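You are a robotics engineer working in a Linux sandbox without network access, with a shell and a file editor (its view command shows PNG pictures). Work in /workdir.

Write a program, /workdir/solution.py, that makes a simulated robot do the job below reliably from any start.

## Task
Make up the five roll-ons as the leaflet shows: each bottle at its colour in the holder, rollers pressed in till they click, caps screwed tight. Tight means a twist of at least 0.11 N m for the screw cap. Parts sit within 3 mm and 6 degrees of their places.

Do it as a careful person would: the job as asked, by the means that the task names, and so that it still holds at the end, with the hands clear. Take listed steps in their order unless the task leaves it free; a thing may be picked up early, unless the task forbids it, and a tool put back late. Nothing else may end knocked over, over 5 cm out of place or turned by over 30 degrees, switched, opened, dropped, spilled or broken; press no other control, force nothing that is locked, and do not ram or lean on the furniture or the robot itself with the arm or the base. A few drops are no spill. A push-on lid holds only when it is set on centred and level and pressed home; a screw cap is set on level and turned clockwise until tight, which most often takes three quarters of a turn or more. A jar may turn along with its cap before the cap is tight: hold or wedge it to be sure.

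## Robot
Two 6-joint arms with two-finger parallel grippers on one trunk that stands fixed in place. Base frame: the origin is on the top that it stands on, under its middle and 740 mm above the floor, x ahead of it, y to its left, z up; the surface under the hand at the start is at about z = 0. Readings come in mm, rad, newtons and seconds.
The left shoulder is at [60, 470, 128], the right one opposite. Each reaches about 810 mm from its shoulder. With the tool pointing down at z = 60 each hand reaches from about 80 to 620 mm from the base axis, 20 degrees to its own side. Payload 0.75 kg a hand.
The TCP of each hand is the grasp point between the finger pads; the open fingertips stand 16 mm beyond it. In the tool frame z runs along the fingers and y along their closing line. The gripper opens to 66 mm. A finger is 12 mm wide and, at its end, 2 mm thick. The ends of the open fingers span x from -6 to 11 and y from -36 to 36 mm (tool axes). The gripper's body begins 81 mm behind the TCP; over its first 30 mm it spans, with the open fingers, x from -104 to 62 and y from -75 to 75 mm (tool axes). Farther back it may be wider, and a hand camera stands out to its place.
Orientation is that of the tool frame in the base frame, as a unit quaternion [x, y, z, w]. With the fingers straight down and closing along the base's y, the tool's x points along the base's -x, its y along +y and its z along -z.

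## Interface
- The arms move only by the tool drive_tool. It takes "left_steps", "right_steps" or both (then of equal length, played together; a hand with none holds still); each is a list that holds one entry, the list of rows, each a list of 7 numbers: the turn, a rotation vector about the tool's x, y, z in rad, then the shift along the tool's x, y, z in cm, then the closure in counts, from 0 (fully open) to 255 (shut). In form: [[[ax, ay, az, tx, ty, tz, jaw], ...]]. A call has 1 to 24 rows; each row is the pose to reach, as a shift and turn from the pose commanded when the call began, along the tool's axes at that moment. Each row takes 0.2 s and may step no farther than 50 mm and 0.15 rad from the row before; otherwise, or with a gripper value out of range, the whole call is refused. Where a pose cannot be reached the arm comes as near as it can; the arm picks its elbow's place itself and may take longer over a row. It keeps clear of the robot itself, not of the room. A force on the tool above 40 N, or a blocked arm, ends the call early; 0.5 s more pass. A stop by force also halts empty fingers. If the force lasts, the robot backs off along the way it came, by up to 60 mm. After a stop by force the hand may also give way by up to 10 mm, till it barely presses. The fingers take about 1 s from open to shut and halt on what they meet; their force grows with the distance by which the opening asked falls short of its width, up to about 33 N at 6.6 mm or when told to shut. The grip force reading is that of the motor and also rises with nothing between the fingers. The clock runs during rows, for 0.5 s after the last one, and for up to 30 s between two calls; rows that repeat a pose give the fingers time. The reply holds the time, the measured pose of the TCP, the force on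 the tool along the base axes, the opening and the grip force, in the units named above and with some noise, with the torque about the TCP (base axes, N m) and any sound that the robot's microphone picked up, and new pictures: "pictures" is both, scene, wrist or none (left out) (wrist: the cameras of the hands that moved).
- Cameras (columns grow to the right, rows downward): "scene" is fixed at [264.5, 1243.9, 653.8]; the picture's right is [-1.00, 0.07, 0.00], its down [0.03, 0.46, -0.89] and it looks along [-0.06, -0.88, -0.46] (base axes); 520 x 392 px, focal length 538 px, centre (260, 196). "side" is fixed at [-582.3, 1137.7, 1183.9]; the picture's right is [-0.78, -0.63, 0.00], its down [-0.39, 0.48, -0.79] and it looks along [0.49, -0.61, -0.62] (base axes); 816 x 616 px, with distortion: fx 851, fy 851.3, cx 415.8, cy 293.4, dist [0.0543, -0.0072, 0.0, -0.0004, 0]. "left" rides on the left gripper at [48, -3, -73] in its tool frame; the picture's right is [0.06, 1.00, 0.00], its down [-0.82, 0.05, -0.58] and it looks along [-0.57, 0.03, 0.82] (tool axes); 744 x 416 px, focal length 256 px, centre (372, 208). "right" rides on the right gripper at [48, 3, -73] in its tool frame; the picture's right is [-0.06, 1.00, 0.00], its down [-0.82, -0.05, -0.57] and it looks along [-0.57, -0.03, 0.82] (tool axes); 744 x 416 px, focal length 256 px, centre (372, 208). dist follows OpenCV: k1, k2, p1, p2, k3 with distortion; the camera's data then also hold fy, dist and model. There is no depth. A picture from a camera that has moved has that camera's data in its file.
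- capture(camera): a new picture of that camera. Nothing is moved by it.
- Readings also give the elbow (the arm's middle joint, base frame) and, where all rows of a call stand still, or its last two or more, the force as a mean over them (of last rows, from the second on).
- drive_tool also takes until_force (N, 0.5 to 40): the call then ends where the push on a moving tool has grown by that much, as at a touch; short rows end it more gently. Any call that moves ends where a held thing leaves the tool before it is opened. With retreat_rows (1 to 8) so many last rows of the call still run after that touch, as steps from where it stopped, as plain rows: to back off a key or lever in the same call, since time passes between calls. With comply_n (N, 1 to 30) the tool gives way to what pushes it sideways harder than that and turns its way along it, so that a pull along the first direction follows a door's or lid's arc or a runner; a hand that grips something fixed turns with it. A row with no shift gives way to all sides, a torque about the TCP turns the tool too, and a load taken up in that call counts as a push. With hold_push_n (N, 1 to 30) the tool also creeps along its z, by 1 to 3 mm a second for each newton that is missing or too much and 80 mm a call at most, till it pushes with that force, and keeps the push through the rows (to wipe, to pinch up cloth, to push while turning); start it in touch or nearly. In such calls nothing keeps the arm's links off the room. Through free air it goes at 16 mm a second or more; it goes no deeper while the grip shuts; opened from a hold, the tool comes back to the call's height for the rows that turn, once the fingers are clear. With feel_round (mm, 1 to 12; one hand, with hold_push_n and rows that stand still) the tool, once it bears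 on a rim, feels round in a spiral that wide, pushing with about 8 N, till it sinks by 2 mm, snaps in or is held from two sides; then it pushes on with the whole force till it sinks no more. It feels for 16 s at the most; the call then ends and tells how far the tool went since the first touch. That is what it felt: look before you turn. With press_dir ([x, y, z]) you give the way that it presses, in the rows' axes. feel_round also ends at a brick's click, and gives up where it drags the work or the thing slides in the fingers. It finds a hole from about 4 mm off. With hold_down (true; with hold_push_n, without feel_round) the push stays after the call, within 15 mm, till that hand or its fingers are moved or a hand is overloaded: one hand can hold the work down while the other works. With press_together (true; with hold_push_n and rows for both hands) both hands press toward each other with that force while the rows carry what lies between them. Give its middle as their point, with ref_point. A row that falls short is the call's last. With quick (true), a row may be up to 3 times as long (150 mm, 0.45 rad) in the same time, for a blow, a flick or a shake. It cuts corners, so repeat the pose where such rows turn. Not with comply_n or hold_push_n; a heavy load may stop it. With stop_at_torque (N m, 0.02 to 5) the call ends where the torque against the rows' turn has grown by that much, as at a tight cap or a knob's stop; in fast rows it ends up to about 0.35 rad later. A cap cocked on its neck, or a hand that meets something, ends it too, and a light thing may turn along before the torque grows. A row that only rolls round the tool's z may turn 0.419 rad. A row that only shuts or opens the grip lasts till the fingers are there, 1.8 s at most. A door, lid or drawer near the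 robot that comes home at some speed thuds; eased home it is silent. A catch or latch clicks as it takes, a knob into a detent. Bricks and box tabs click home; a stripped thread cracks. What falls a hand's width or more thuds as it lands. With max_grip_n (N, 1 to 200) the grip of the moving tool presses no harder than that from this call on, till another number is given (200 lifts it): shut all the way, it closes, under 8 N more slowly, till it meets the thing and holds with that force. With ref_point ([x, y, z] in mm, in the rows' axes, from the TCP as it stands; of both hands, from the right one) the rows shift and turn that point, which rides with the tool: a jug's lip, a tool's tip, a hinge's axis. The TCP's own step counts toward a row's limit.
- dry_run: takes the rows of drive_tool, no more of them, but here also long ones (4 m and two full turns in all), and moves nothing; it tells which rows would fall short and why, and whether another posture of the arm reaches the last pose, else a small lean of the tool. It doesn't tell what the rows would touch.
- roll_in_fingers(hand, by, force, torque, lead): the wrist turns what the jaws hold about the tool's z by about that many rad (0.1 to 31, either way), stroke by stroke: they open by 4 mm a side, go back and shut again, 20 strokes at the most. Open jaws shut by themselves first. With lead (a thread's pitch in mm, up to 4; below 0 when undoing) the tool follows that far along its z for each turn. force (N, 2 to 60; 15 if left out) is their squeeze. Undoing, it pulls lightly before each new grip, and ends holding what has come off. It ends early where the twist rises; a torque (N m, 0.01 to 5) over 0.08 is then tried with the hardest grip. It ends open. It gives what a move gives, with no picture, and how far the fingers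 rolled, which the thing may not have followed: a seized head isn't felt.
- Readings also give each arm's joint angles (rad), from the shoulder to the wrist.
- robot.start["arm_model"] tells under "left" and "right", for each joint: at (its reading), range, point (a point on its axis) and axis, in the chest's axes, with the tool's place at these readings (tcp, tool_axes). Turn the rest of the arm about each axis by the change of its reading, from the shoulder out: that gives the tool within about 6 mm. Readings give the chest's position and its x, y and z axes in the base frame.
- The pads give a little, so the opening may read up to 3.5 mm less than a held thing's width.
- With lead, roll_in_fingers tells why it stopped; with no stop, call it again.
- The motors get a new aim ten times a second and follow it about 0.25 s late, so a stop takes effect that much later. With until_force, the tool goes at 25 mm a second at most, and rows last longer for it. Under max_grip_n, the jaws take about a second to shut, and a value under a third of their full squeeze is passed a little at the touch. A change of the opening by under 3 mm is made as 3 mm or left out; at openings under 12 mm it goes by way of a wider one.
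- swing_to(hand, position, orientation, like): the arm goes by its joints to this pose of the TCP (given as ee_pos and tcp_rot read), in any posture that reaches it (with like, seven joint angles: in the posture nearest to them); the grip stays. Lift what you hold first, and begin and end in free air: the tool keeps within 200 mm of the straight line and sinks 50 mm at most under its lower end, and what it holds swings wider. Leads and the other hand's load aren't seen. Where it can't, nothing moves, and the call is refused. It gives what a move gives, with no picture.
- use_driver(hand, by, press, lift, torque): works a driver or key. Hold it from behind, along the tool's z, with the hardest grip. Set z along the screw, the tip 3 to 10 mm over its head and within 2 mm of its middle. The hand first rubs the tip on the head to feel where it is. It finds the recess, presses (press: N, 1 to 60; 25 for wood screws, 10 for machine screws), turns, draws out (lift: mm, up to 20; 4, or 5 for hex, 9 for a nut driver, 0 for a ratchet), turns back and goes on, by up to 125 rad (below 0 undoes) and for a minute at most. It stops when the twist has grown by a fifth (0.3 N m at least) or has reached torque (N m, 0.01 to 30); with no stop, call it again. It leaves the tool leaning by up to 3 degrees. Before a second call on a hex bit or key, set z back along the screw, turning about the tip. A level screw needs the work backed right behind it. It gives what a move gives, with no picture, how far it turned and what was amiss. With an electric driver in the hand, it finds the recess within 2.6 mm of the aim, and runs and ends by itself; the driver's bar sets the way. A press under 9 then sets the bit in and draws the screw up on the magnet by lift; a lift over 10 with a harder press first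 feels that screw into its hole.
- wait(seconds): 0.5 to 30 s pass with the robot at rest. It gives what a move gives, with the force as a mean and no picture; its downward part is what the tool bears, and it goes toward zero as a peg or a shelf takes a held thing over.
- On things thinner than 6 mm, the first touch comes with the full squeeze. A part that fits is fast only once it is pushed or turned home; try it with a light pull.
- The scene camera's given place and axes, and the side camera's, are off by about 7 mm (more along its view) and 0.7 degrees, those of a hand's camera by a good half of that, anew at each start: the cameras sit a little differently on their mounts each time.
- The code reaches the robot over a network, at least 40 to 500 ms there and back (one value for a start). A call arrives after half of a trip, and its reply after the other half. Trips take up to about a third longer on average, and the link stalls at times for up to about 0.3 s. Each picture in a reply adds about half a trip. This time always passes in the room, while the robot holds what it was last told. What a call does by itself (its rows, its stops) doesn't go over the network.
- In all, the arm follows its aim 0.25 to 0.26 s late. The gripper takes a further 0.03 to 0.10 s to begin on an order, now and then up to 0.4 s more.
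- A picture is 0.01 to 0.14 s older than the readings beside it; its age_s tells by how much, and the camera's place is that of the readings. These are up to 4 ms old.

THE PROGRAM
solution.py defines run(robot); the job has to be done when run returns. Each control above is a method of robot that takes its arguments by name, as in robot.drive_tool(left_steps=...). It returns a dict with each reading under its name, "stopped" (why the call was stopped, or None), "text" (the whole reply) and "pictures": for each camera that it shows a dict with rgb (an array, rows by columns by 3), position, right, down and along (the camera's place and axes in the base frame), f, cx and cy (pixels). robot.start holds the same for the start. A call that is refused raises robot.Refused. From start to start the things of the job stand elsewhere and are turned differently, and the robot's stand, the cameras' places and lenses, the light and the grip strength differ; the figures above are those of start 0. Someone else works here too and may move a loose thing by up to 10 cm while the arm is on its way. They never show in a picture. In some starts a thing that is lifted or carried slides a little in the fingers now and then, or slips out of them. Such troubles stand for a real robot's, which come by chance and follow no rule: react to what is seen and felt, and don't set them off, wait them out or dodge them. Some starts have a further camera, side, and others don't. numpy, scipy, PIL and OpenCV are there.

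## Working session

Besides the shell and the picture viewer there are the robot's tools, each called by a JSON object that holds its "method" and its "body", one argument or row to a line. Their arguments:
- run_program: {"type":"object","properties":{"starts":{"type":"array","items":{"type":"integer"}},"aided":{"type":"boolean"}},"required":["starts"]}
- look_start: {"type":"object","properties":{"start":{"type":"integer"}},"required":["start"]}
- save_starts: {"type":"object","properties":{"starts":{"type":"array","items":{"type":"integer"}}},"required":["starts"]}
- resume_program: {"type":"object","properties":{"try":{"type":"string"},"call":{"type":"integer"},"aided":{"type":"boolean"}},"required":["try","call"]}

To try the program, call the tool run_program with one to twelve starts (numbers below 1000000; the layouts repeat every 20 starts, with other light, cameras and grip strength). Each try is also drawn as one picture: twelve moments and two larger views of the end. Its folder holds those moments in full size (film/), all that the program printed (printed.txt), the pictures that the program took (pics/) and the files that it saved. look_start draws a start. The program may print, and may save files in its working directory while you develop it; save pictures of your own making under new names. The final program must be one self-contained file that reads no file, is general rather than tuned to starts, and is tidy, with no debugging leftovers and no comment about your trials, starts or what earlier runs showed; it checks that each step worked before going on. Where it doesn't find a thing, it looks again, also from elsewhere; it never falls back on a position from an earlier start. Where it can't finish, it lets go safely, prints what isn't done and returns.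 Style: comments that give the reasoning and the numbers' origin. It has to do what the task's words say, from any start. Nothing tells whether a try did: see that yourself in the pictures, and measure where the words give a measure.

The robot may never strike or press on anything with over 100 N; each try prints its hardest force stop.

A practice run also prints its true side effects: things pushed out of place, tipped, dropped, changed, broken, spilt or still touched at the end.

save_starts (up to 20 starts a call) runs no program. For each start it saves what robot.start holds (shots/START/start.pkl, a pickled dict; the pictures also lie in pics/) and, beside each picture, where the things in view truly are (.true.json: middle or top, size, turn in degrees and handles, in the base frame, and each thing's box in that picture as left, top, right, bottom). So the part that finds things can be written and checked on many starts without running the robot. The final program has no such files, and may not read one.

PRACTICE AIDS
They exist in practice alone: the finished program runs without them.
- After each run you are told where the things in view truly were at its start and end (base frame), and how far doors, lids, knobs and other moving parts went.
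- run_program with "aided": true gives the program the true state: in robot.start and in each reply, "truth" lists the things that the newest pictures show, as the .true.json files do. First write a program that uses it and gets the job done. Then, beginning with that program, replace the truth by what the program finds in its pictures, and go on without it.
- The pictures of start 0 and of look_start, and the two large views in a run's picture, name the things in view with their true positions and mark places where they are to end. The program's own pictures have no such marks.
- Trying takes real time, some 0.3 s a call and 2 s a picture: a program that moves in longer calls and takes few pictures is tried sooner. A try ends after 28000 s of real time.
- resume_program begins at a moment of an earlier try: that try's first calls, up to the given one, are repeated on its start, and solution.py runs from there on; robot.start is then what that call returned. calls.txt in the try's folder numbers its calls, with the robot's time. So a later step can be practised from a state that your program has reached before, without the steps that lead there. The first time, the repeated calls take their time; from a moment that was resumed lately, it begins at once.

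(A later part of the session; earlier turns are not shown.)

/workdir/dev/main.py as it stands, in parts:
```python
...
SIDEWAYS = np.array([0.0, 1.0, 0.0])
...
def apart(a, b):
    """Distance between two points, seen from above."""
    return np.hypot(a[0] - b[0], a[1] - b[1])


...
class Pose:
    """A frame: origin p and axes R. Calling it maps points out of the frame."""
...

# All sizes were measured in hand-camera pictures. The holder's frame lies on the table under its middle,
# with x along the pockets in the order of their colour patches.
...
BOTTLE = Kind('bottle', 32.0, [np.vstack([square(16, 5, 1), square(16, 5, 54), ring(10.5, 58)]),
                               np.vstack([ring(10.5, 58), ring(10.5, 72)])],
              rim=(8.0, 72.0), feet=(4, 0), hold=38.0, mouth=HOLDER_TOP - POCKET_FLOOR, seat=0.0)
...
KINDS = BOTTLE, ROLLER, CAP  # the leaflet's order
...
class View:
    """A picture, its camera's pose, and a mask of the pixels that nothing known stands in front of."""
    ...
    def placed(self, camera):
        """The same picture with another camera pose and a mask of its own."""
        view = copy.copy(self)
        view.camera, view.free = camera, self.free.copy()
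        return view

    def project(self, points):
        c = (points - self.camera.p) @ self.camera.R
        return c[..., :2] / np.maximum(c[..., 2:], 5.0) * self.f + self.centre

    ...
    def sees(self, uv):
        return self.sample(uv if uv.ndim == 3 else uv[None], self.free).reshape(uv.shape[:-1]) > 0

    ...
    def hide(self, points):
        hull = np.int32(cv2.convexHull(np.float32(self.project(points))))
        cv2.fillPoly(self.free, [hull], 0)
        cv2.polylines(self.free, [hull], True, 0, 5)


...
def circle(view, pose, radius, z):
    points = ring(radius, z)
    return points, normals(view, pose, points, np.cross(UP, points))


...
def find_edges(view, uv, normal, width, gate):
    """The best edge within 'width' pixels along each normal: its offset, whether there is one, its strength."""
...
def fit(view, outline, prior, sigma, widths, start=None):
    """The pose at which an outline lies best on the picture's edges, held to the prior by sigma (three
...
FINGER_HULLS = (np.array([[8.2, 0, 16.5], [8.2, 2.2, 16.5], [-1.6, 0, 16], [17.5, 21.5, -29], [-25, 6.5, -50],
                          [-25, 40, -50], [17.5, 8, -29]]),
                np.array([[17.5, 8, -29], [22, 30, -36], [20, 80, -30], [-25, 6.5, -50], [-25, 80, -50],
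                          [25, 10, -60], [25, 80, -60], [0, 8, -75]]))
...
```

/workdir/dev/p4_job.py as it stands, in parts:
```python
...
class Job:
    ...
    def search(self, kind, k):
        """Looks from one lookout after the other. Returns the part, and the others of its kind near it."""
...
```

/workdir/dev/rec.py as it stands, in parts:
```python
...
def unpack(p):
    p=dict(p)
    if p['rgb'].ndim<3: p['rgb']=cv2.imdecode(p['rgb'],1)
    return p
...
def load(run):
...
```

```bash
cd /workdir; cut -c1-220 runs/021_start0/trace.txt | head -150; tail -1 runs/021_start0/trace.txt runs/021_start3/trace.txt 2>/dev/null || tail -qn1 runs/021_start*/trace.txt
```

```text
   3 find_mount(L) -> [<51.6 -0.9 -78.1 y86 t35> 1.00]
   3 calibrate() -> [0.4] L[ 0. -0. -0. 59.  4. 22.] R[-0. -0. -0. -0. -0.  0.] <210.1 127.3 0.0 y-28>
   5 calibrate() -> [1.5 1.5] L[ 1.  2. -8. 48. 24. 12.] R[ 0.  0. -0.  0.  0. -0.] <209.2 132.9 0.0 y-29>
   7 calibrate() -> [1.5 1.7 0.9] L[ 0.  2. -9. 49. 25.  9.] R[-0.  0.  0. -0.  0.  0.] <209.5 132.8 0.0 y-30>
   9 calibrate() -> [1.4 2.  0.7 1.9] L[-0.  1. -7. 51. 24.  8.] R[ 0. -0. -0. -0.  0.  0.] <209.3 132.7 0.0 y-29>
  11 calibrate() -> [1.4 2.3 0.8 1.7 1.4] L[-0. -1. -5. 52. 21.  9.] R[ 0. -0. -0. -0.  0.  0.] <208.8 132.8 0.0 y-29>
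  16 find_mount(R) -> [<49.5 6.4 -70.7 y93 t35> 0.97]
  16 calibrate() -> [1.4 2.3 0.8 1.7 1.4] L[-0. -1. -5. 52. 21.  9.] R[ 0. -0. -0. -0.  0.  0.] <208.8 132.8 0.0 y-29>
  18 calibrate() -> [1.4 2.3 0.8 1.7 1.4] L[-0. -1. -5. 52. 21.  9.] R[ 0. -0. -0. -0.  0.  0.] <208.8 132.8 0.0 y-29>
  20 calibrate() -> [1.4 2.3 0.9 1.7 1.5 0.2] L[-17.  -2.  -4.  52.  21.   8.] R[ -2.  -2.   8. -47.  69.  13.] <214.3 135.6 0.0 y-29>
  22 calibrate() -> [1.5 2.2 0.9 1.8 1.6 1.2 0.6] L[-9. -4. -1. 52. 22.  4.] R[  6.  -5.  12. -43.  67.  34.] <211.2 135.2 0.0 y-29>
  24 calibrate() -> [1.4 2.2 0.9 1.8 1.5 1.2 1.6 1.5] L[-11.  -4.  -1.  52.  22.   5.] R[  5.  -2.   6. -45.  71.  31.] <212.0 135.5 0.0 y-29>
  24 add(bottle,0)
  24  search(bottle,0)
  28   spot(bottle) -> [<325.0 414.3 4.1 y106 s0.94 n88 c0> <307.2 477.2 0.1 y17 s0.72 n39 c1> <272.2 365.5 3.9 y15 s1.00 n88 c2> <342.9 352.5 4.0 y17 s0.86 n76 c3> <254.3 427.3 3.9 y15 s0.99 n98 c4>]
  28  search -> [<325.0 414.3 4.1 y106 s0.94 n88 c0> [<307.2 477.2 0.1 y17 s0.72 n39 c1> <272.2 365.5 3.9 y15 s1.00 n88 c2> <342.9 352.5 4.0 y17 s0.86 n76 c3> <254.3 427.3 3.9 y15 s0.99 n98 c4>]]
  28  grip_for(L,bottle,0) -> [-0.18 2.63]
  28  grip_for(R,bottle,0) -> None
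  28  take(L,bottle,0,<325.0 414.3 4.1 y106 s0.94 n88 c0>,-0.18)
  32   spot(bottle) -> [<325.5 414.9 4.9 y16 s0.95 n124 c0> <307.6 476.7 3.7 y17 s0.68 n81 c1> <271.9 365.9 4.8 y17 s0.73 n115 c2>]
  38   close_on(L,bottle,<325.4 415.5 5.1 y17 s0.80 n156>) -> gap 30.8 held <6.6 0.0 46.7 y-180>
  38  take -> None
  38  offer(L,0,2.63)
  43   see_held(L) -> <112.0 196.9 127.7 y150> held<6.9 -0.1 46.7 y180 s0.82 n124>
  43   see_base(bottle,0,<113.5 197.0 8.0 y-29>) -> <113.1 196.9 7.2 y-29>
  45   see_held(L) -> <113.1 195.3 57.4 y150> held<6.9 -0.2 47.3 y180 s0.79 n119>
  45   see_base(bottle,0,<113.1 196.9 7.2 y-29>) -> <113.4 197.2 7.8 y-29>
  52   see_held(L) -> <113.9 196.3 36.8 y151> held<6.9 -0.1 47.2 y180 s0.85 n128>
  52   see_base(bottle,0,<113.4 197.2 7.8 y-29>) -> <113.3 196.8 7.7 y-29>
  54   see_held(L) -> <113.1 196.4 35.6 y151> held<6.9 -0.1 47.2 y180 s0.84 n127>
  54   see_base(bottle,0,<113.3 196.8 7.7 y-29>) -> <113.9 196.4 8.2 y-29>
  54  offer -> [<113.9 196.4 8.2 y-29> 2.64]
  55      ~ ['until_force'] <115.0 196.5 72.7 y-29> F[ 0.6 -2.6 -5.1] gap30.8 stopped in row 5 (left hand): the force on the tool changed by as much as was asked; the commanded pose now lies on the row's line, as far alo
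  56  lower(L,<113.9 196.4 8.2 y-29>,2.64,0.00) -> foot [-0.5 -0.   3.5] <115.4 195.7 59.3 y-29> F[-1.   2.3  2.1] gap30.8  
  57  let_go(L) -> <116.3 193.9 59.4 y-29> F[ 0.1 -1.2  1. ] gap45.8  
  59  inspect(L,0,1) -> True
  59 add -> None
  59 add(bottle,1)
  59  search(bottle,1)
  63   spot(bottle) -> [<308.1 476.4 4.0 y16 s0.69 n39 c1> <272.9 365.9 4.0 y16 s1.00 n88 c2> <343.5 352.5 4.1 y16 s0.89 n78 c3> <255.0 427.8 3.8 y15 s0.98 n98 c4>]
  63  search -> [<308.1 476.4 4.0 y16 s0.69 n39 c1> [<272.9 365.9 4.0 y16 s1.00 n88 c2> <343.5 352.5 4.1 y16 s0.89 n78 c3> <255.0 427.8 3.8 y15 s0.98 n98 c4>]]
  63  grip_for(L,bottle,1) -> [-0.00 2.63]
  63  grip_for(R,bottle,1) -> None
  63  take(L,bottle,1,<308.1 476.4 4.0 y16 s0.69 n39 c1>,-0.00)
  67   spot(bottle) -> [<308.3 476.0 5.0 y16 s0.93 n113 c1> <255.2 427.3 4.9 y15 s0.75 n107 c4>]
  72   close_on(L,bottle,<308.0 476.7 4.6 y17 s0.66 n118>) -> gap 30.8 held <-0.3 0.0 47.7 y180>
  72  take -> None
  72  offer(L,1,2.63)
  77   see_held(L) -> <163.6 170.5 113.1 y150> held<-0.2 -0.3 60.6 y180 s0.72 n87>
  77   see_base(bottle,1,<164.2 168.8 8.0 y-29>) -> <164.4 168.8 7.1 y-29>
  80   see_held(L) -> <164.2 169.4 52.6 y151 t1> held<-0.5 0.0 62.5 y180 s0.68 n55>
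  80   see_base(bottle,1,<164.4 168.8 7.1 y-29>) -> <164.5 168.6 7.6 y-29>
  87   see_held(L) -> <163.1 169.5 23.4 y151 t3> held<-1.4 -0.2 75.3 y180 s0.72 n60>
  87   see_base(bottle,1,<164.5 168.6 7.6 y-29>) -> <164.4 169.3 7.9 y-29>
  90   see_held(L) -> <165.2 168.8 28.8 y151 t2> held<-1.2 -0.1 82.0 y180 s0.67 n57>
  90   see_base(bottle,1,<164.4 169.3 7.9 y-29>) -> <164.1 168.8 7.6 y-29>
  93   see_held(L) -> <165.8 168.8 32.7 y151 t2> held<0.2 -0.1 85.3 y180 s0.56 n54>
  93   see_base(bottle,1,<164.1 168.8 7.6 y-29>) -> <164.4 169.2 7.4 y-29>
  98   see_held(L) -> <164.8 168.4 30.5 y151 t2> held<0.6 0.1 90.3 y180 s0.59 n54>
  98   see_base(bottle,1,<164.4 169.2 7.4 y-29>) -> <164.0 168.8 7.6 y-29>
 101   see_held(L) -> <164.3 169.0 35.2 y151> held<1.4 0.2 90.6 y180 s0.45 n39>
 101   see_base(bottle,1,<164.0 168.8 7.6 y-29>) -> <164.4 168.7 7.5 y-29>
 101  offer -> [<164.4 168.7 7.5 y-29> 2.63]
 102  lower(L,<164.4 168.7 7.5 y-29>,2.63,0.00) -> foot [ 1.7 -0.8 -1.5] <171.6 164.8 96.3 y-29> F[-0.1  0.9  2.3] gap30.8  
 103  let_go(L) -> <171.5 164.9 96.0 y-29> F[-0.2 -0.7  1.7] gap45.8  
 105  inspect(L,1,1) -> True
 105 add -> None
 105 add(bottle,2)
 105  search(bottle,2)
 108   spot(bottle) -> [<272.3 366.1 4.0 y17 s0.99 n87 c2> <343.0 352.9 4.0 y18 s0.92 n82 c3> <254.4 428.2 3.8 y14 s0.95 n97 c4>]
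 108  search -> [<272.3 366.1 4.0 y17 s0.99 n87 c2> [<343.0 352.9 4.0 y18 s0.92 n82 c3> <254.4 428.2 3.8 y14 s0.95 n97 c4>]]
 108  grip_for(L,bottle,2) -> [-0.00 2.63]
 108  grip_for(R,bottle,2) -> None
 108  take(L,bottle,2,<272.3 366.1 4.0 y17 s0.99 n87 c2>,-0.00)
 112   spot(bottle) -> [<272.6 366.6 4.7 y16 s0.94 n114 c2> <343.7 353.3 4.9 y14 s0.79 n118 c3> <254.4 429.5 4.1 y17 s0.84 n98 c4>]
 118   close_on(L,bottle,<273.1 366.9 5.0 y17 s0.88 n154>) -> gap 30.8 held <-0.1 0.0 47.9 y180>
 118  take -> None
 118  offer(L,2,2.63)
 123   see_held(L) -> <212.2 141.1 125.3 y150> held<-0.4 -0.1 49.2 y180 s0.74 n90>
 123   see_base(bottle,2,<214.9 140.7 8.0 y-29>) -> <214.9 141.0 7.3 y-29>
 126   see_held(L) -> <214.3 141.6 55.1 y151> held<-0.4 -0.1 48.9 y180 s0.74 n65>
 126   see_base(bottle,2,<214.9 141.0 7.3 y-29>) -> <214.9 140.8 7.6 y-29>
 130   see_held(L) -> <215.3 140.4 17.3 y151> held<-0.2 -0.1 66.6 y180 s0.65 n53>
 130   see_base(bottle,2,<214.9 140.8 7.6 y-29>) -> <215.1 140.7 7.6 y-29>
 136   see_held(L) -> <216.6 139.8 33.5 y151 t2> held<0.9 -0.1 69.0 y180 s0.69 n53>
 136   see_base(bottle,2,<215.1 140.7 7.6 y-29>) -> <215.1 140.6 7.5 y-29>
 140   see_held(L) -> <215.0 140.2 26.9 y151> held<1.2 -0.1 77.4 y180 s0.56 n44>
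 140   see_base(bottle,2,<215.1 140.6 7.5 y-29>) -> <215.1 140.6 7.5 y-29>
 147   see_held(L) -> <213.2 142.1 34.0 y151> held<0.7 -0.1 77.7 y180 s0.54 n39>
 147   see_base(bottle,2,<215.1 140.6 7.5 y-29>) -> <214.6 141.1 7.6 y-29>
 154   see_held(L) -> <214.3 141.6 35.9 y151> held<0.6 0.0 77.7 y180 s0.49 n35>
 154   see_base(bottle,2,<214.6 141.1 7.6 y-29>) -> <215.0 141.0 7.4 y-29>
 154  offer -> [<215.0 141.0 7.4 y-29> 2.63]
 155  lower(L,<215.0 141.0 7.4 y-29>,2.63,0.00) -> foot [ 1.8 -0.4 -0.5] <217.5 138.9 84.6 y-29> F[ 1.  -0.3  2.1] gap30.8  
 156  let_go(L) -> <217.4 138.4 83.7 y-29> F[ 1.9 -0.7  1.1] gap45.8  
 158  inspect(L,2,1) -> True
 158 add -> None
 158 add(bottle,3)
 158  search(bottle,3)
 161   spot(bottle) -> [<343.7 353.0 3.9 y19 s0.93 n83 c3> <255.1 428.2 3.8 y14 s0.94 n95 c4>]
 161  search -> [<343.7 353.0 3.9 y19 s0.93 n83 c3> [<255.1 428.2 3.8 y14 s0.94 n95 c4>]]
 161  grip_for(L,bottle,3) -> [-0.00 2.63]
 161  grip_for(R,bottle,3) -> [-0.33 1.06]
 161  take(L,bottle,3,<343.7 353.0 3.9 y19 s0.93 n83 c3>,-0.00)
 165   spot(bottle) -> [<343.6 353.7 4.8 y16 s0.94 n112 c3> <254.6 429.6 4.5 y14 s0.85 n49 c4>]
 170   close_on(L,bottle,<344.0 354.1 5.2 y18 s0.79 n141>) -> gap 30.8 held <0.4 0.0 45.1 y180>
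 170  take -> None
 170  offer(L,3,2.63)
 175   see_held(L) -> <264.3 110.6 126.8 y150> held<0.6 -0.1 48.6 y180 s0.78 n80>
 175   see_base(bottle,3,<265.6 112.5 8.0 y-29>) -> <265.5 112.7 7.5 y-29>
 178   see_held(L) -> <265.2 111.9 56.1 y151> held<0.7 -0.1 48.3 y180 s0.80 n71>
 178   see_base(bottle,3,<265.5 112.7 7.5 y-29>) -> <265.5 112.9 7.8 y-29>
 180   see_held(L) -> <264.6 114.2 20.5 y151 t1> held<-0.2 -0.2 63.7 y180 s0.70 n54>
 180   see_base(bottle,3,<265.5 112.9 7.8 y-29>) -> <265.8 112.9 8.1 y-29>
 187   see_held(L) -> <267.6 111.5 36.4 y151> held<0.0 -0.1 63.5 y180 s0.71 n55>
 187   see_base(bottle,3,<265.8 112.9 8.1 y-29>) -> <265.8 112.8 7.9 y-29>
 189   see_held(L) -> <265.9 112.9 26.2 y151> held<-0.0 -0.1 72.6 y180 s0.61 n48>
 189   see_base(bottle,3,<265.8 112.8 7.9 y-29>) -> <265.6 112.6 7.6 y-29>
 192   see_held(L) -> <266.3 111.9 30.8 y151 t2> held<1.1 -0.1 77.7 y180 s0.54 n43>
 192   see_base(bottle,3,<265.6 112.6 7.6 y-29>) -> <265.8 112.8 7.6 y-29>
 197   see_held(L) -> <267.1 111.6 34.4 y151 t2> held<2.9 -0.2 78.5 y180 s0.61 n45>
 197   see_base(bottle,3,<265.8 112.8 7.6 y-29>) -> <265.7 113.1 7.8 y-29>
 203  offer -> [<265.7 113.1 7.8 y-29> 2.63]
 204  lower(L,<265.7 113.1 7.8 y-29>,2.63,0.00) -> foot [1.6 0.3 2.5] <268.4 111.5 88.8 y-29> F[ 0.1 -0.4  1.7] gap30.8  
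 205  let_go(L) -> <268.5 111.3 88.2 y-29> F[ 0.9 -0.1  0.9] gap45.8  
 207  inspect(L,3,1) -> True
 207 add -> None
 207 add(bottle,4)
 207  search(bottle,4)
 210   spot(bottle) -> [<254.8 428.1 4.0 y15 s0.97 n98 c4>]
 210  search -> [<254.8 428.1 4.0 y15 s0.97 n98 c4> []]
 210  grip_for(L,bottle,4) -> [-0.00 2.63]
 210  grip_for(R,bottle,4) -> [-0.33 1.06]
 210  take(L,bottle,4,<254.8 428.1 4.0 y15 s0.97 n98 c4>,-0.00)
 214   spot(bottle) -> [<255.3 427.4 4.8 y16 s0.93 n113 c4>]
 219   close_on(L,bottle,<255.5 427.9 5.3 y17 s0.82 n145>) -> gap 30.8 held <0.6 0.0 46.7 y180>
 219  take -> None
 219  offer(L,4,2.63)
 224   see_held(L) -> <316.3 82.6 125.4 y151> held<0.1 -0.3 48.0 y180 s0.72 n74>
 224   see_base(bottle,4,<316.3 84.3 8.0 y-29>) -> <316.4 84.5 7.3 y-29>
 226   see_held(L) -> <317.4 82.3 54.8 y150> held<0.1 -0.4 48.4 y180 s0.71 n63>
 226   see_base(bottle,4,<316.4 84.5 7.3 y-29>) -> <316.3 84.4 7.9 y-29>
 233   see_held(L) -> <314.6 84.1 21.1 y151> held<0.4 -0.5 64.6 y180 s0.67 n52>
 233   see_base(bottle,4,<316.3 84.4 7.9 y-29>) -> <316.5 84.5 7.6 y-29>
 237   see_held(L) -> <317.9 83.6 33.4 y151 t3> held<1.6 -0.5 67.7 y180 s0.60 n46>
 237   see_base(bottle,4,<316.5 84.5 7.6 y-29>) -> <316.4 84.6 7.8 y-29>
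 242   see_held(L) -> <316.3 84.9 26.5 y151> held<2.5 -0.6 76.3 y180 s0.56 n42>
 242   see_base(bottle,4,<316.4 84.6 7.8 y-29>) -> <316.3 84.4 7.7 y-29>
 245   see_held(L) -> <318.1 83.5 32.9 y151 t3> held<4.6 -0.5 79.5 y180 s0.56 n41>
 245   see_base(bottle,4,<316.3 84.4 7.7 y-29>) -> <316.3 84.4 7.3 y-29>
real 864 cpu 22
real 897 cpu 20
```

```bash
cd /workdir/dev; cat > lv.py <<'E'
"""dev: views of a traced run"""
import numpy as np,cv2,glob
from rec import load,unpack
from main import *
import main as M
np.set_printoptions(precision=1,suppress=True,linewidth=220)
def views(run,want=None):
    out={}; last=None; n=0
    for name,k,r in load(run):
        if name=='capture': last=r
        if name=='note' and k[0]=='view' and (want is None or k[1] in want):
            _,n,side,gap,tool,mount,kind,held=k; pic=unpack(last['pictures'][side])
            tool,mount=Pose(*tool),Pose(*mount); v=View(pic,tool*mount)
            for hull in FINGER_HULLS:
                for sign in(1,-1): v.hide(tool((hull+SIDEWAYS*gap/2)*[1,sign,1]))
            v.rgb,v.tool,v.mount,v.gap,v.side,v.n,v.run=pic['rgb'],tool,mount,gap,side,n,run
            v.kind={x.name:x for x in KINDS}.get(kind); v.held=held and Pose(*held); v.truth=last.get('truth') or []
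            out[n]=v
    return out
def draw(view,fits=(),half=None,size=320,centre=None,gamma=0.8,text=''):
    """fits: (outline,pose)"""
    pts=[]
    for outline,pose in fits:
        for P,N,gate,bias in outline(view,pose):
            if not len(P): continue
            uv=view.project(pose(P)); sh,ok,st=find_edges(view,uv+bias*N,N,2,gate)
            pts+=[(u,(255,128,0) if not s else (0,255,0) if g else (0,0,255)) for u,g,s in zip(uv,ok&(abs(sh)<1),view.sees(uv))]
    U=np.array([p[0] for p in pts]) if pts else np.array([[172,8],[572,408.]])
    c=np.array(centre) if centre is not None else (U.min(0)+U.max(0))/2
    half=half or (U.max(0)-U.min(0)).max()*0.62; z=size/2/half
    im=cv2.warpAffine(view.rgb[:,:,::-1]//1,np.array([[z,0,size/2-z*c[0]],[0,z,size/2-z*c[1]]]),(size,size),flags=cv2.INTER_CUBIC)
    im=(255*(im/255)**gamma).astype(np.uint8)
    for u,col in pts: cv2.circle(im,tuple(np.int32(((u-c)*z+size/2)*8)),7,col,-1,cv2.LINE_AA,3)
    return label(im,text)
def sheet(ims,fn='/workdir/v1.jpg',cols=5):
    ims=list(ims)
    while len(ims)%cols: ims.append(ims[0]*0)
    cv2.imwrite(fn,np.vstack([np.hstack(ims[i:i+cols]) for i in range(0,len(ims),cols)]),[1,90])
def label(im,t):
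    for i,l in enumerate(t.split('\n')): cv2.putText(im,l,(3,13+14*i),0,0.42,(0,0,0),3); cv2.putText(im,l,(3,13+14*i),0,0.42,(0,255,255),1)
    return im
def whole(v,s=0.6): return label(cv2.resize((255*(v.rgb[:,:,::-1]/255)**0.8).astype(np.uint8),None,fx=s,fy=s,interpolation=cv2.INTER_AREA),str(v.n))
E
cat > t3.py <<'E'
from lv import *
V=views('021_start0'); ims=[]
for n in (43,77,80,87,123,130,180,233):
    v=V[n]; own=v.placed(v.mount); row=[]
    print(n,v.held.p,[(t['name'][:3],t['centre'][2]) for t in v.truth if 'bottle' in t['name'] and apart(t['centre'],v.tool.p)<25],v.tool.p[2])
    for z in range(42,72,4):
        p=fit(own,BOTTLE.edges,Pose([v.held.p[0],0,z],v.held.R),[1,.5,3,.01,.03,.005],(6,3,2)); row.append('%.0f:%d/%.2f'%(p.p[2],p.count,p.support))
        if z==46: ims.append(draw(own,[(BOTTLE.edges,p)],half=110))
    print('   ',*row)
sheet(ims,cols=4)
E
python t3.py; grep -n "roller" ../runs/021_start0/trace.txt | head -3;  cut -c1-260 ../runs/021_start0/trace.txt | sed -n '165,235p'
```

```text
43 [ 6.6  0.  46.7] [('red', 164.0)] 174.95583292991995
    45:82/0.53 47:127/0.84 48:100/0.67 50:81/0.57 55:62/0.44 59:63/0.44 62:63/0.45 66:62/0.46
77 [-0.3  0.  47.7] [('yel', 150.0)] 173.65369036590965
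    41:31/0.23 45:30/0.22 51:33/0.25 58:67/0.52 60:101/0.80 61:100/0.79 63:80/0.66 67:57/0.47
80 [-0.2 -0.3 60.6] [('yel', 91.0)] 115.09853651821777
    43:24/0.17 50:40/0.29 52:44/0.33 56:51/0.38 61:94/0.74 62:100/0.79 66:66/0.53 73:57/0.46
87 [-0.5  0.  62.5] [('yel', 75.0)] 98.6303584159418
    45:40/0.29 46:46/0.33 51:47/0.35 56:72/0.53 61:82/0.63 62:102/0.80 67:85/0.65 69:64/0.51
123 [-0.1  0.  47.9] [('gre', 162.0)] 174.49568280366668
    47:63/0.45 48:101/0.75 50:98/0.74 52:59/0.46 57:50/0.39 63:51/0.42 67:50/0.40 70:50/0.41
130 [-0.4 -0.1 48.9] [('gre', 72.0)] 83.91113349601827
    44:74/0.52 47:85/0.62 50:104/0.79 53:57/0.43 58:50/0.40 63:62/0.51 66:54/0.44 70:51/0.41
180 [ 0.7 -0.1 48.3] [('blu', 72.0)] 84.19198293394246
    44:74/0.52 48:106/0.79 49:78/0.60 54:58/0.44 59:57/0.45 62:60/0.49 65:54/0.44 68:40/0.33
233 [ 0.1 -0.4 48.4] [('pur', 74.0)] 85.6242765270622
    43:66/0.46 46:83/0.61 49:88/0.66 51:64/0.50 58:49/0.37 63:59/0.46 65:63/0.51 69:55/0.45
158: 261 add(roller,0)
159: 261  search(roller,0)
160: 264   spot(roller) -> []
 266  take(R,roller,0,<219.6 -272.4 0.0 y0 s0.81 n52>,-0.00)
 269   spot(roller) -> [<224.2 -278.5 10.8 y0 s0.76 n67> <229.4 -231.2 11.2 y0 s0.81 n61>]
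 271   spot(roller) -> [<224.4 -278.6 10.8 y0 s0.79 n66> <229.7 -231.4 10.9 y-0 s0.72 n52> <235.4 -170.6 -0.3 y0 s0.75 n47>]
 278   close_on(R,roller,<224.1 -278.7 10.7 y0 s0.84 n82>) -> gap 17.2 held <1.1 0.0 27.6 y180>
 278  take -> None
 278  set_down(R,L,-0.15)
 281   see_held(R) -> <228.1 -3.4 143.8 y90 t2> held<0.9 0.0 28.6 y-180 s0.69 n47>
 283   see_held(R) -> <231.0 3.5 25.2 y90 t1> held<0.1 -0.0 31.5 y-180 s0.74 n52>
 286   let_go(R) -> <228.1 -2.8 25.9 y-90> F[1.  2.8 0.9] gap32.4  
 287  set_down -> <228.8 0.2 0.0 y90>
 287  take(L,roller,0,<228.8 0.2 0.0 y90>,[],-0.15)
 292   spot(roller) -> []
 292   !! take Trouble('the roller is no longer there')
 292  !! add Trouble('the roller is no longer there')
 292 clear_hands()
 294 clear_hands -> None
 294 add(roller,0)
 294  search(roller,0)
 298   spot(roller) -> [<224.9 -278.5 -0.1 y0 s0.70 n45> <226.1 -222.6 0.1 y0 s0.74 n46> <235.8 -182.4 11.1 y-0 s0.74 n45>]
 298  search -> [<226.1 -222.6 0.1 y0 s0.74 n46> [<224.9 -278.5 -0.1 y0 s0.70 n45> <235.8 -182.4 11.1 y-0 s0.74 n45>]]
 298  grip_for(L,roller,0) -> [-0.15 -2.34]
 298  grip_for(R,roller,0) -> None
 298  take(R,roller,0,<226.1 -222.6 0.1 y0 s0.74 n46>,-0.00)
 301   spot(roller) -> [<235.5 -173.7 -0.4 y0 s0.73 n51>]
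 305   spot(roller) -> [<236.0 -183.1 11.3 y-0 s0.70 n62> <240.3 -126.3 -0.1 y-0 s0.61 n44>]
 307   spot(roller) -> [<234.9 -176.4 -0.3 y0 s0.65 n52> <240.7 -135.1 11.2 y-0 s0.75 n53>]
 309   spot(roller) -> [<235.8 -182.5 11.3 y-0 s0.74 n64>]
 309   !! take Trouble('the roller does not stay in one place')
 309  !! add Trouble('the roller does not stay in one place')
 309 clear_hands()
 311 clear_hands -> None
 311 add(roller,0)
 311  search(roller,0)
 313   spot(roller) -> [<225.4 -277.7 -0.1 y-0 s0.70 n45> <226.0 -222.3 0.0 y0 s0.84 n53>]
 313  search -> [<226.0 -222.3 0.0 y0 s0.84 n53> [<225.4 -277.7 -0.1 y-0 s0.70 n45>]]
 313  grip_for(L,roller,0) -> [-0.15 -2.34]
 313  grip_for(R,roller,0) -> None
 313  take(R,roller,0,<226.0 -222.3 0.0 y0 s0.84 n53>,-0.00)
 316   spot(roller) -> [<229.9 -230.9 11.1 y-0 s0.81 n71> <235.7 -173.7 -0.1 y0 s0.74 n52> <241.3 -125.7 3.9 y-0 s0.71 n46>]
 318   spot(roller) -> [<235.6 -173.4 -0.2 y0 s0.66 n45> <230.1 -230.6 11.0 y-0 s0.76 n64> <240.8 -135.8 11.1 y-0 s0.83 n55>]
 323   close_on(R,roller,<229.5 -230.9 10.9 y-0 s0.88 n87>) -> gap 17.6 held <1.4 0.0 25.8 y180>
 323  take -> None
 323  set_down(R,L,-0.15)
 326   see_held(R) -> <230.9 0.3 145.9 y90> held<1.3 -0.1 26.5 y-180 s0.78 n38>
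 328   see_held(R) -> <229.9 2.4 22.1 y90 t2> held<0.6 0.2 29.4 y-180 s0.58 n40>
 331   let_go(R) -> <228.3 -1.0 26.6 y-90> F[-0.4  1.8  0.6] gap32.4  
 332  set_down -> <227.6 0.8 0.0 y90>
 332  take(L,roller,0,<227.6 0.8 0.0 y90>,[],-0.15)
 337   spot(roller) -> [<281.6 -0.3 3.1 y-0 s0.83 n69>]
 342   spot(roller) -> [<282.8 -1.2 0.5 y0 s0.88 n72> <230.4 -0.2 3.3 y0 s0.66 n54>]
 351   close_on(L,roller,<283.0 -2.4 -0.5 y0 s0.57 n51>) -> gap 17.6 held <3.3 0.0 26.5 y-180>
 351  take -> None
 351  offer(L,0,-2.34)
 355   see_held(L) -> <114.0 199.0 149.5 y-134 t2> held<2.9 -0.0 27.1 y180 s0.76 n48>
 355   see_base(roller,0,<113.5 197.0 8.0 y-29>) -> <114.1 196.3 8.0 y-30 s0.89 n75>
 357   see_held(L) -> <112.6 198.5 106.8 y-134> held<2.9 0.1 27.3 y180 s0.76 n48>
 357   see_base(roller,0,<114.1 196.3 8.0 y-30 s0.89 n75>) -> <113.5 196.4 8.3 y-30 s0.90 n86>
 364   see_held(L) -> <112.5 196.4 83.3 y-134> held<3.1 -0.0 27.3 y180 s0.76 n47>
 364   see_base(roller,0,<113.5 196.4 8.3 y-30 s0.90 n86>) -> <114.4 196.8 9.1 y-31 s0.97 n67>
 367   see_held(L) -> <114.3 197.2 84.5 y-134> held<3.2 -0.1 27.3 y180 s0.69 n43>
 367   see_base(roller,0,<114.4 196.8 9.1 y-31 s0.97 n67>) -> <114.1 196.6 9.1 y-29 s0.90 n45>
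 367  offer -> [<114.1 196.6 9.1 y-29 s0.90 n45> -2.34]
 368  lower(L,<114.1 196.6 9.1 y-29 s0.90 n45>,-2.34,64.50) -> foot [ 0.6 -1.  62.5] <116.1 197.2 99.0 y46> F[0.6 0.7 3.5] gap17.6  
 369      ~ ['hold_push_n', 'press_dir'] <116.1 196.3 96.7 y46> F[-2.   5.8 21. ] gap17.4  ['snap'] q5 -1.26
 369  press(L,16) -> <116.1 196.3 96.7 y46> F[-2.   5.8 21. ] gap17.4  ['snap']
 371  let_go(L) -> <116.4 199.9 97.0 y46> F[ 0.8  0.8 -0.6] gap32.4  ['snap']
 373  inspect(L,0,2) -> True
 373 add -> None
 373 add(roller,1)
 373  search(roller,1)
 377   spot(roller) -> [<229.1 -233.1 -0.1 y-0 s0.72 n46> <224.3 -280.3 -0.0 y-0 s0.70 n45> <231.9 -185.6 11.0 y-0 s0.62 n38>]
```

View /workdir/v1.jpg

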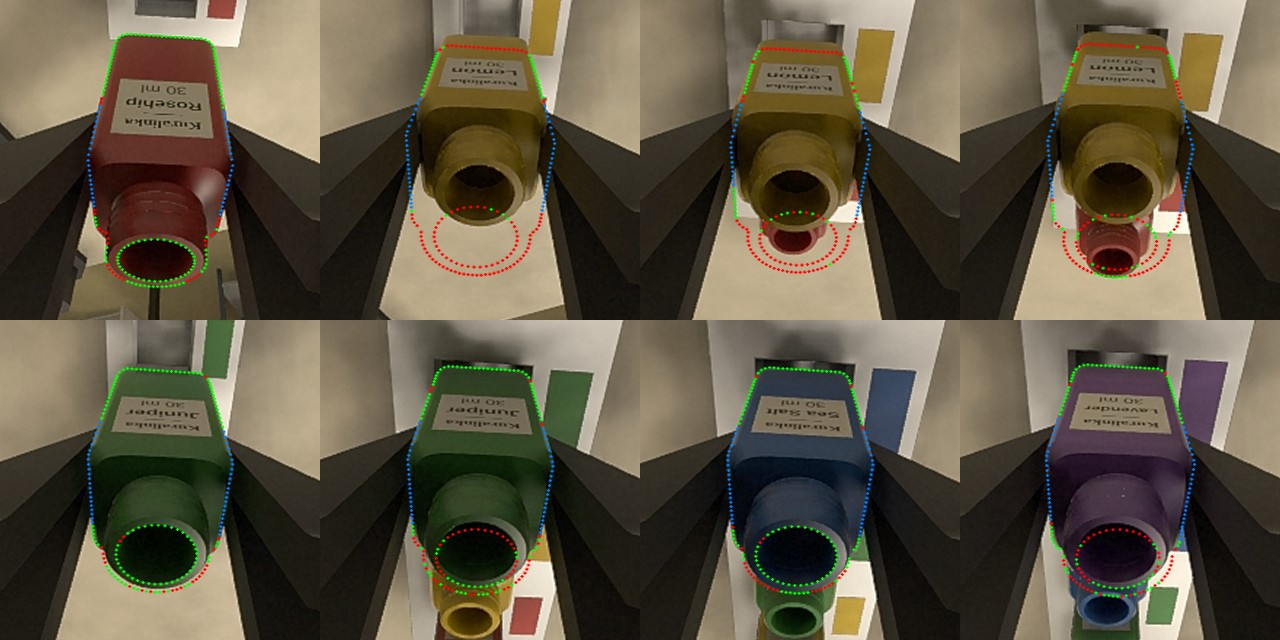

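```bash
cd /workdir/dev; cat > t4.py <<'E'
from lv import *
ims=[]
for run,ns in(('021_start0',(264,266,269,292,298,301,305,337,342)),('021_start3',None)):
    V=views(run)
    if ns is None: ns=[n for n in V if n>255][::4][:9]
    for n in ns: ims.append(whole(V[n],0.62))
sheet(ims[:16],cols=4)
print(V[ns[0]].truth)
E
python t4.py | cut -c1-600
```

```text
[{'name': 'capping holder', 'centre': [318.0, -4.0, 16.0], 'size': [296.0, 76.0, 32.0], 'yaw': -74.0, 'tilt': 0, 'foot_top_z': [0.0, 32.0]}, {'name': 'red scent bottle', 'centre': [292.0, 109.0, 44.0], 'size': [32.0, 32.0, 72.0], 'yaw': -165.0, 'tilt': 0, 'foot_top_z': [8.0, 80.0]}, {'name': 'yellow scent bottle', 'centre': [309.0, 53.0, 44.0], 'size': [32.0, 32.0, 72.0], 'yaw': 105.0, 'tilt': 0, 'foot_top_z': [8.0, 80.0]}, {'name': 'green scent bottle', 'centre': [325.0, -1.0, 44.0], 'size': [32.0, 32.0, 72.0], 'yaw': -75.0, 'tilt': 0, 'foot_top_z': [8.0, 80.0]}, {'name': 'blue scent bottle',
```

View /workdir/v1.jpg

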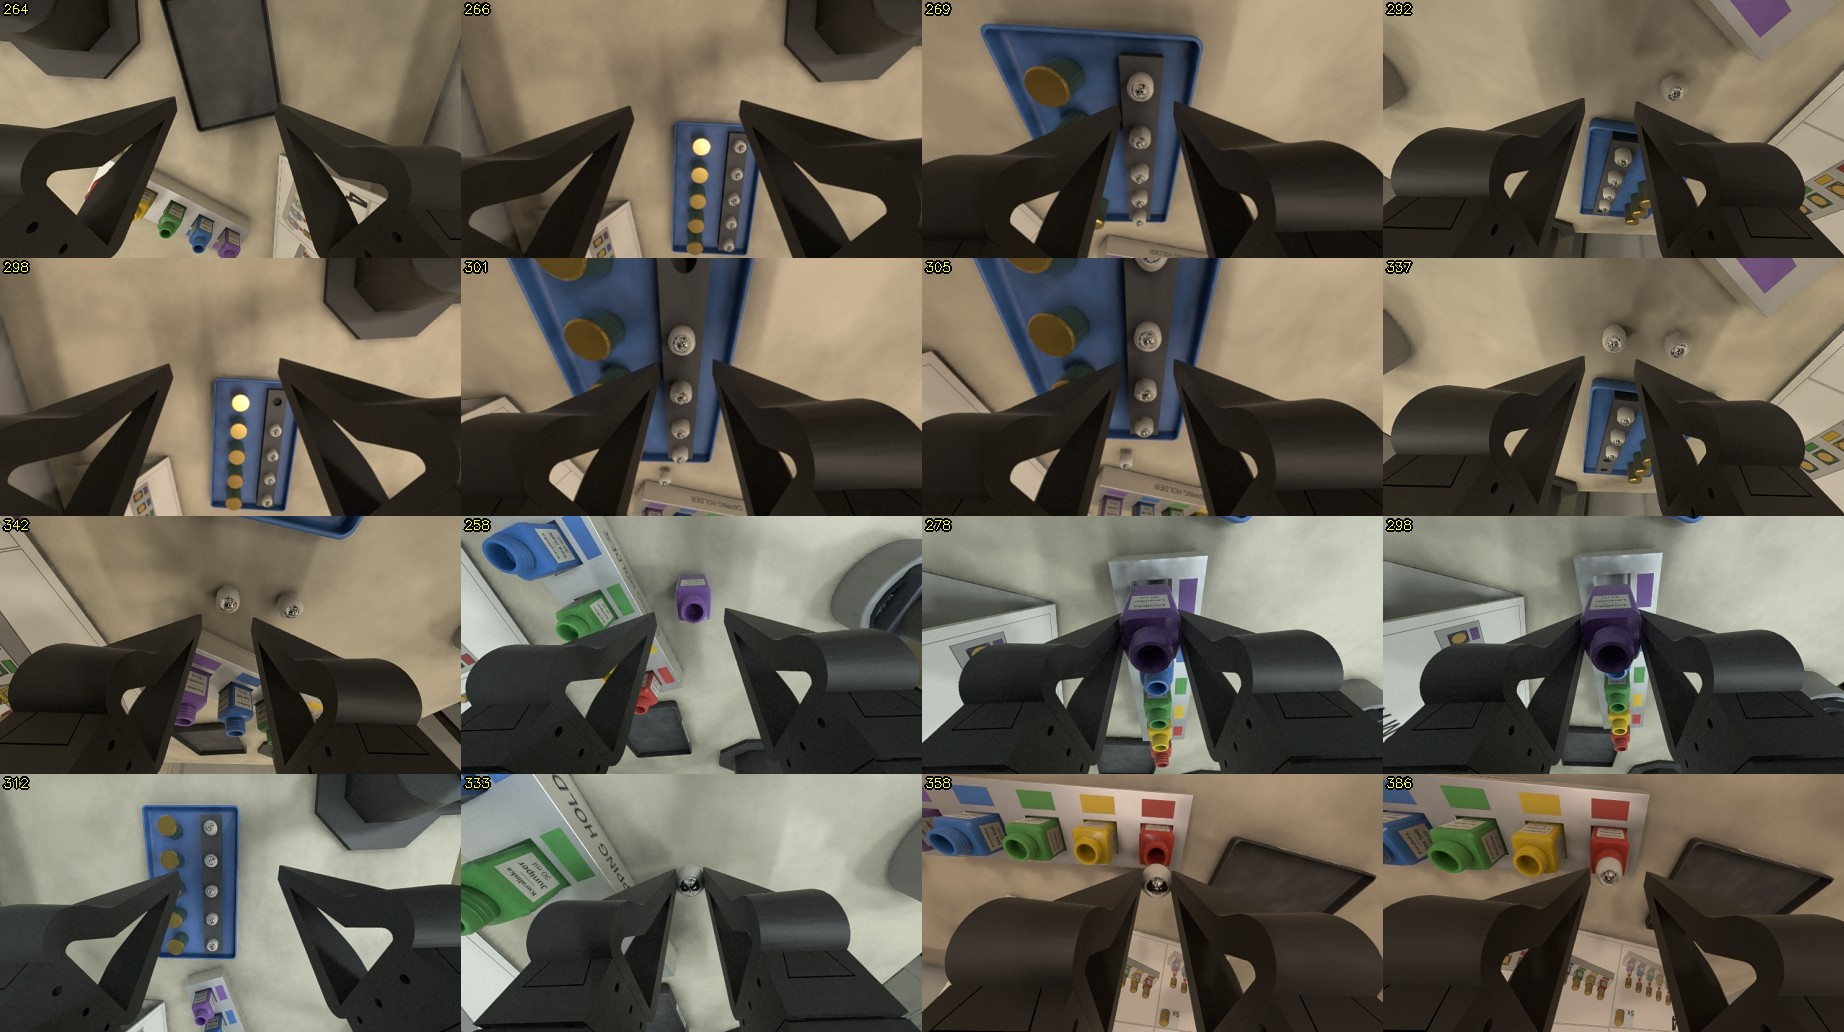

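```bash
cd /workdir/dev; cat >> lv.py <<'E'
def frame(V):
    """true frame -> program frame, from the run's holder"""
    import re
    run=next(iter(V.values())).run
    l=[l for l in open(glob.glob(f'/workdir/runs/{run}*')[0]+'/trace.txt') if 'calibrate' in l][-1]
    x,y,z,a=map(float,re.search(r'<(\S+) (\S+) (\S+) y(\S+?)>',l).groups())
    h=[t for v in V.values() for t in v.truth if 'holder' in t['name']][0]
    return np.array([x,y,0])-[*h['centre'][:2],0]
def things(v,name,off=0):
    return [Pose(np.array([*t['centre'][:2],t['foot_top_z'][0]])+off,rot(UP*np.radians(t['yaw']))) for t in v.truth if name in t['name'] and not t['tilt']]
E
cat > t5.py <<'E'
from lv import *
ims=[]
for run in('021_start0','021_start3'):
    V=views(run); off=frame(V)
    for n,v in V.items():
        if n<262: continue
        R=things(v,'roller',off)
        R=[r for r in R if v.sees(v.project(r([[0,0,22]])))[0]]
        R.sort(key=lambda r:apart(r.p,v.tool.p))
        for r in R[:1]:
            c=v.project(r([0,0,19])); d=np.linalg.norm(r.p-v.camera.p)
            ims.append(draw(v,[],half=256*22/d,size=190,centre=c,text='%d z%.0f d%.0f'%(n,r.p[2],d)))
print(len(ims)); sheet(ims[:70],cols=10)
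E
python t5.py
```

```text
63
```

View /workdir/v1.jpg

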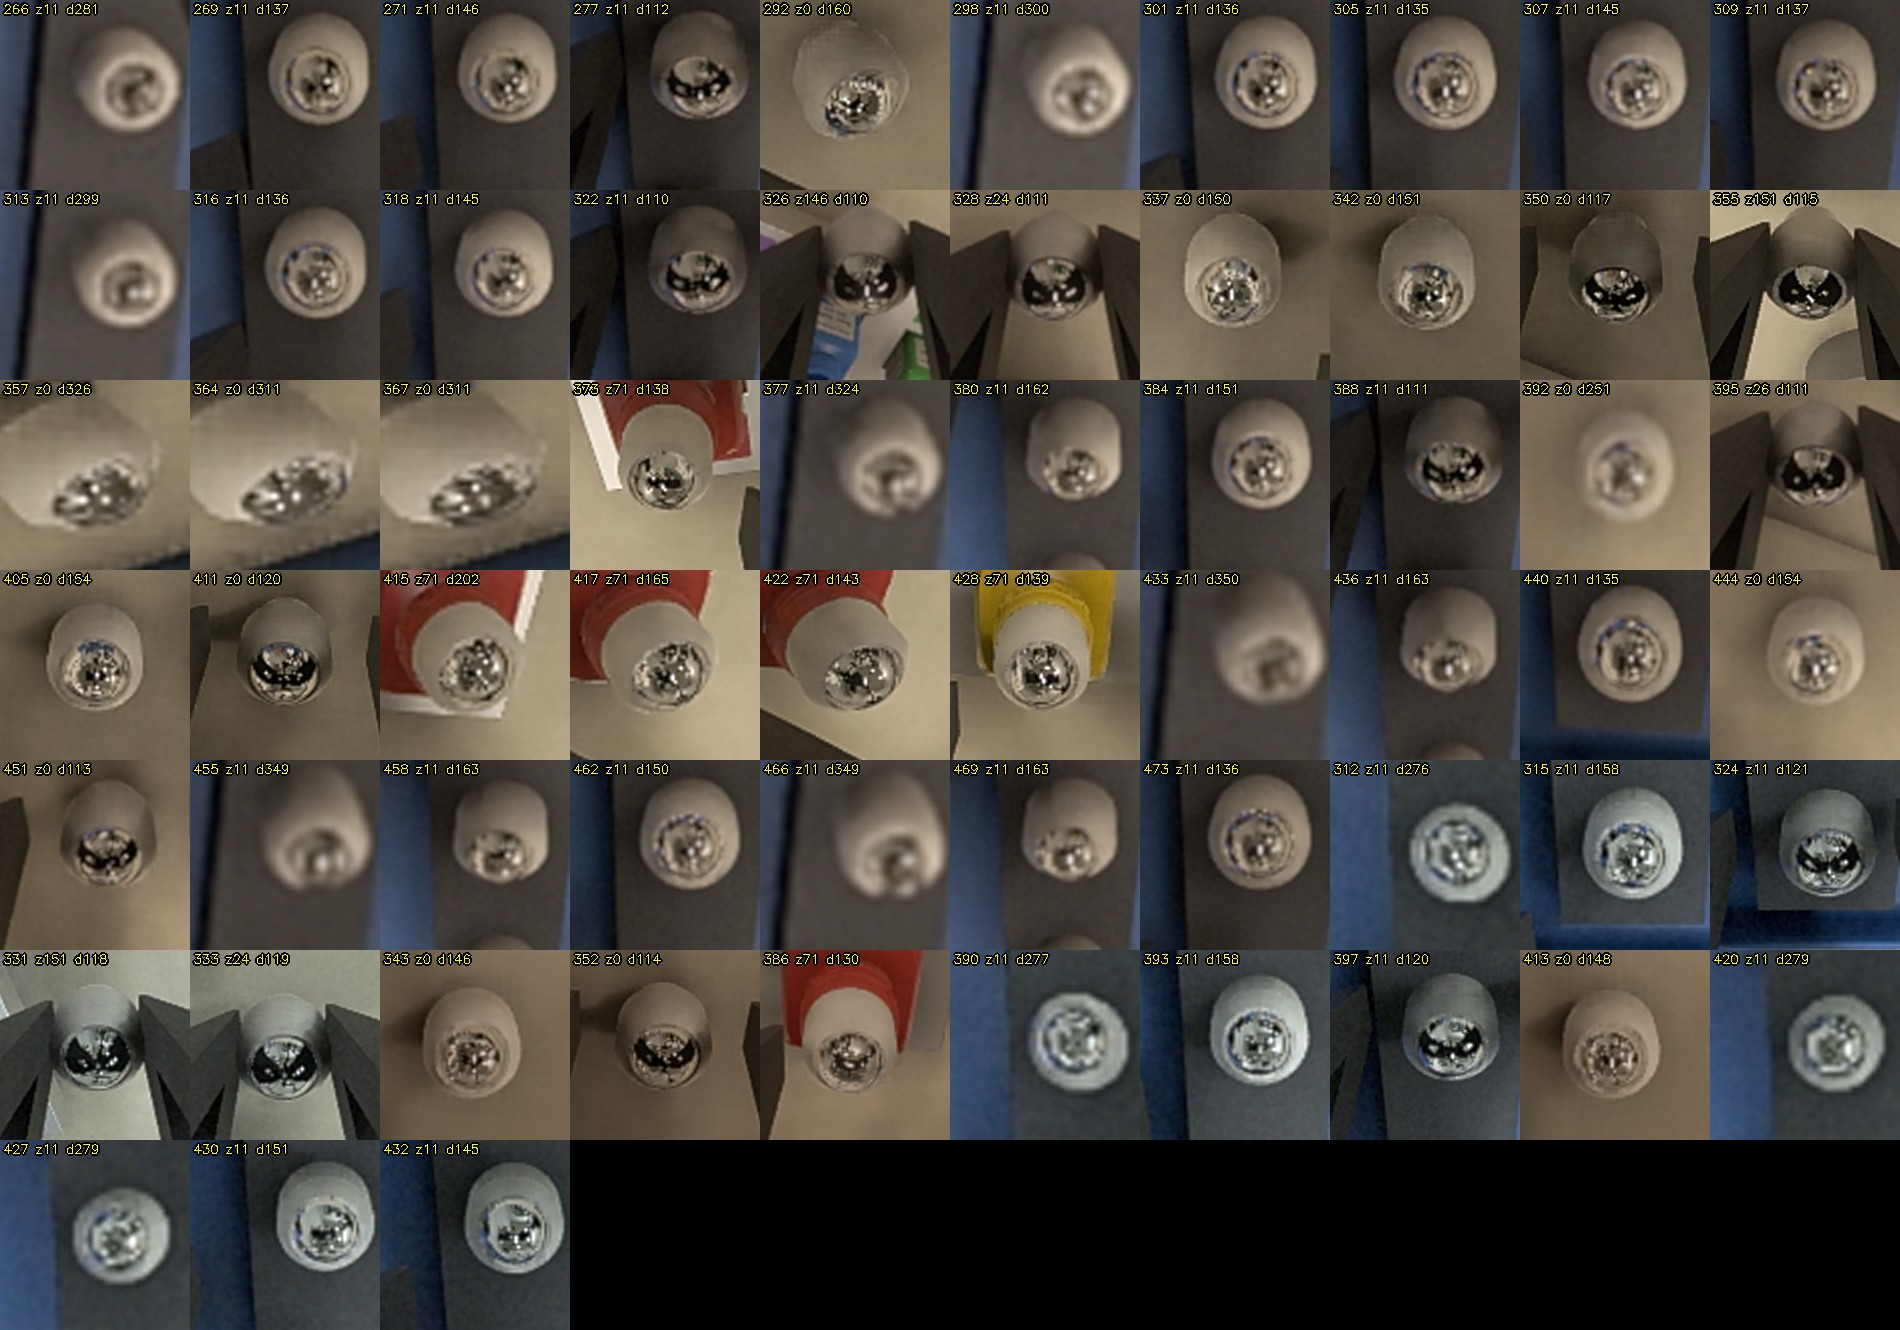

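```bash
cd /workdir/dev; cat > t6.py <<'E'
from lv import *
ims=[]
for run,ns in(('021_start0',(281,283,328,355,364,395,417)),('021_start3',(331,333,358))):
    V=views(run,ns)
    for n,v in V.items():
        own=v.placed(v.mount)
        p=fit(own,ROLLER.edges,Pose([v.held.p[0],0,27],v.held.R),[1,.5,3,.01,.03,.005],(6,3,2))
        c=own.project(p([0,0,18]))
        tr=[t['foot_top_z'][0] for t in v.truth if 'roller' in t['name'] and apart(t['centre'],v.tool.p)<20]
        ims.append(draw(own,[(ROLLER.edges,p)] if len(ims)%5<2 else [],half=42,size=380,centre=c,gamma=.6,text='%d %s s%.2f true z %s'%(n,p.p,p.support,v.tool.p[2].round(1)-np.array(tr))))
sheet(ims,cols=5)
E
python t6.py
```

```text
(no output)
```

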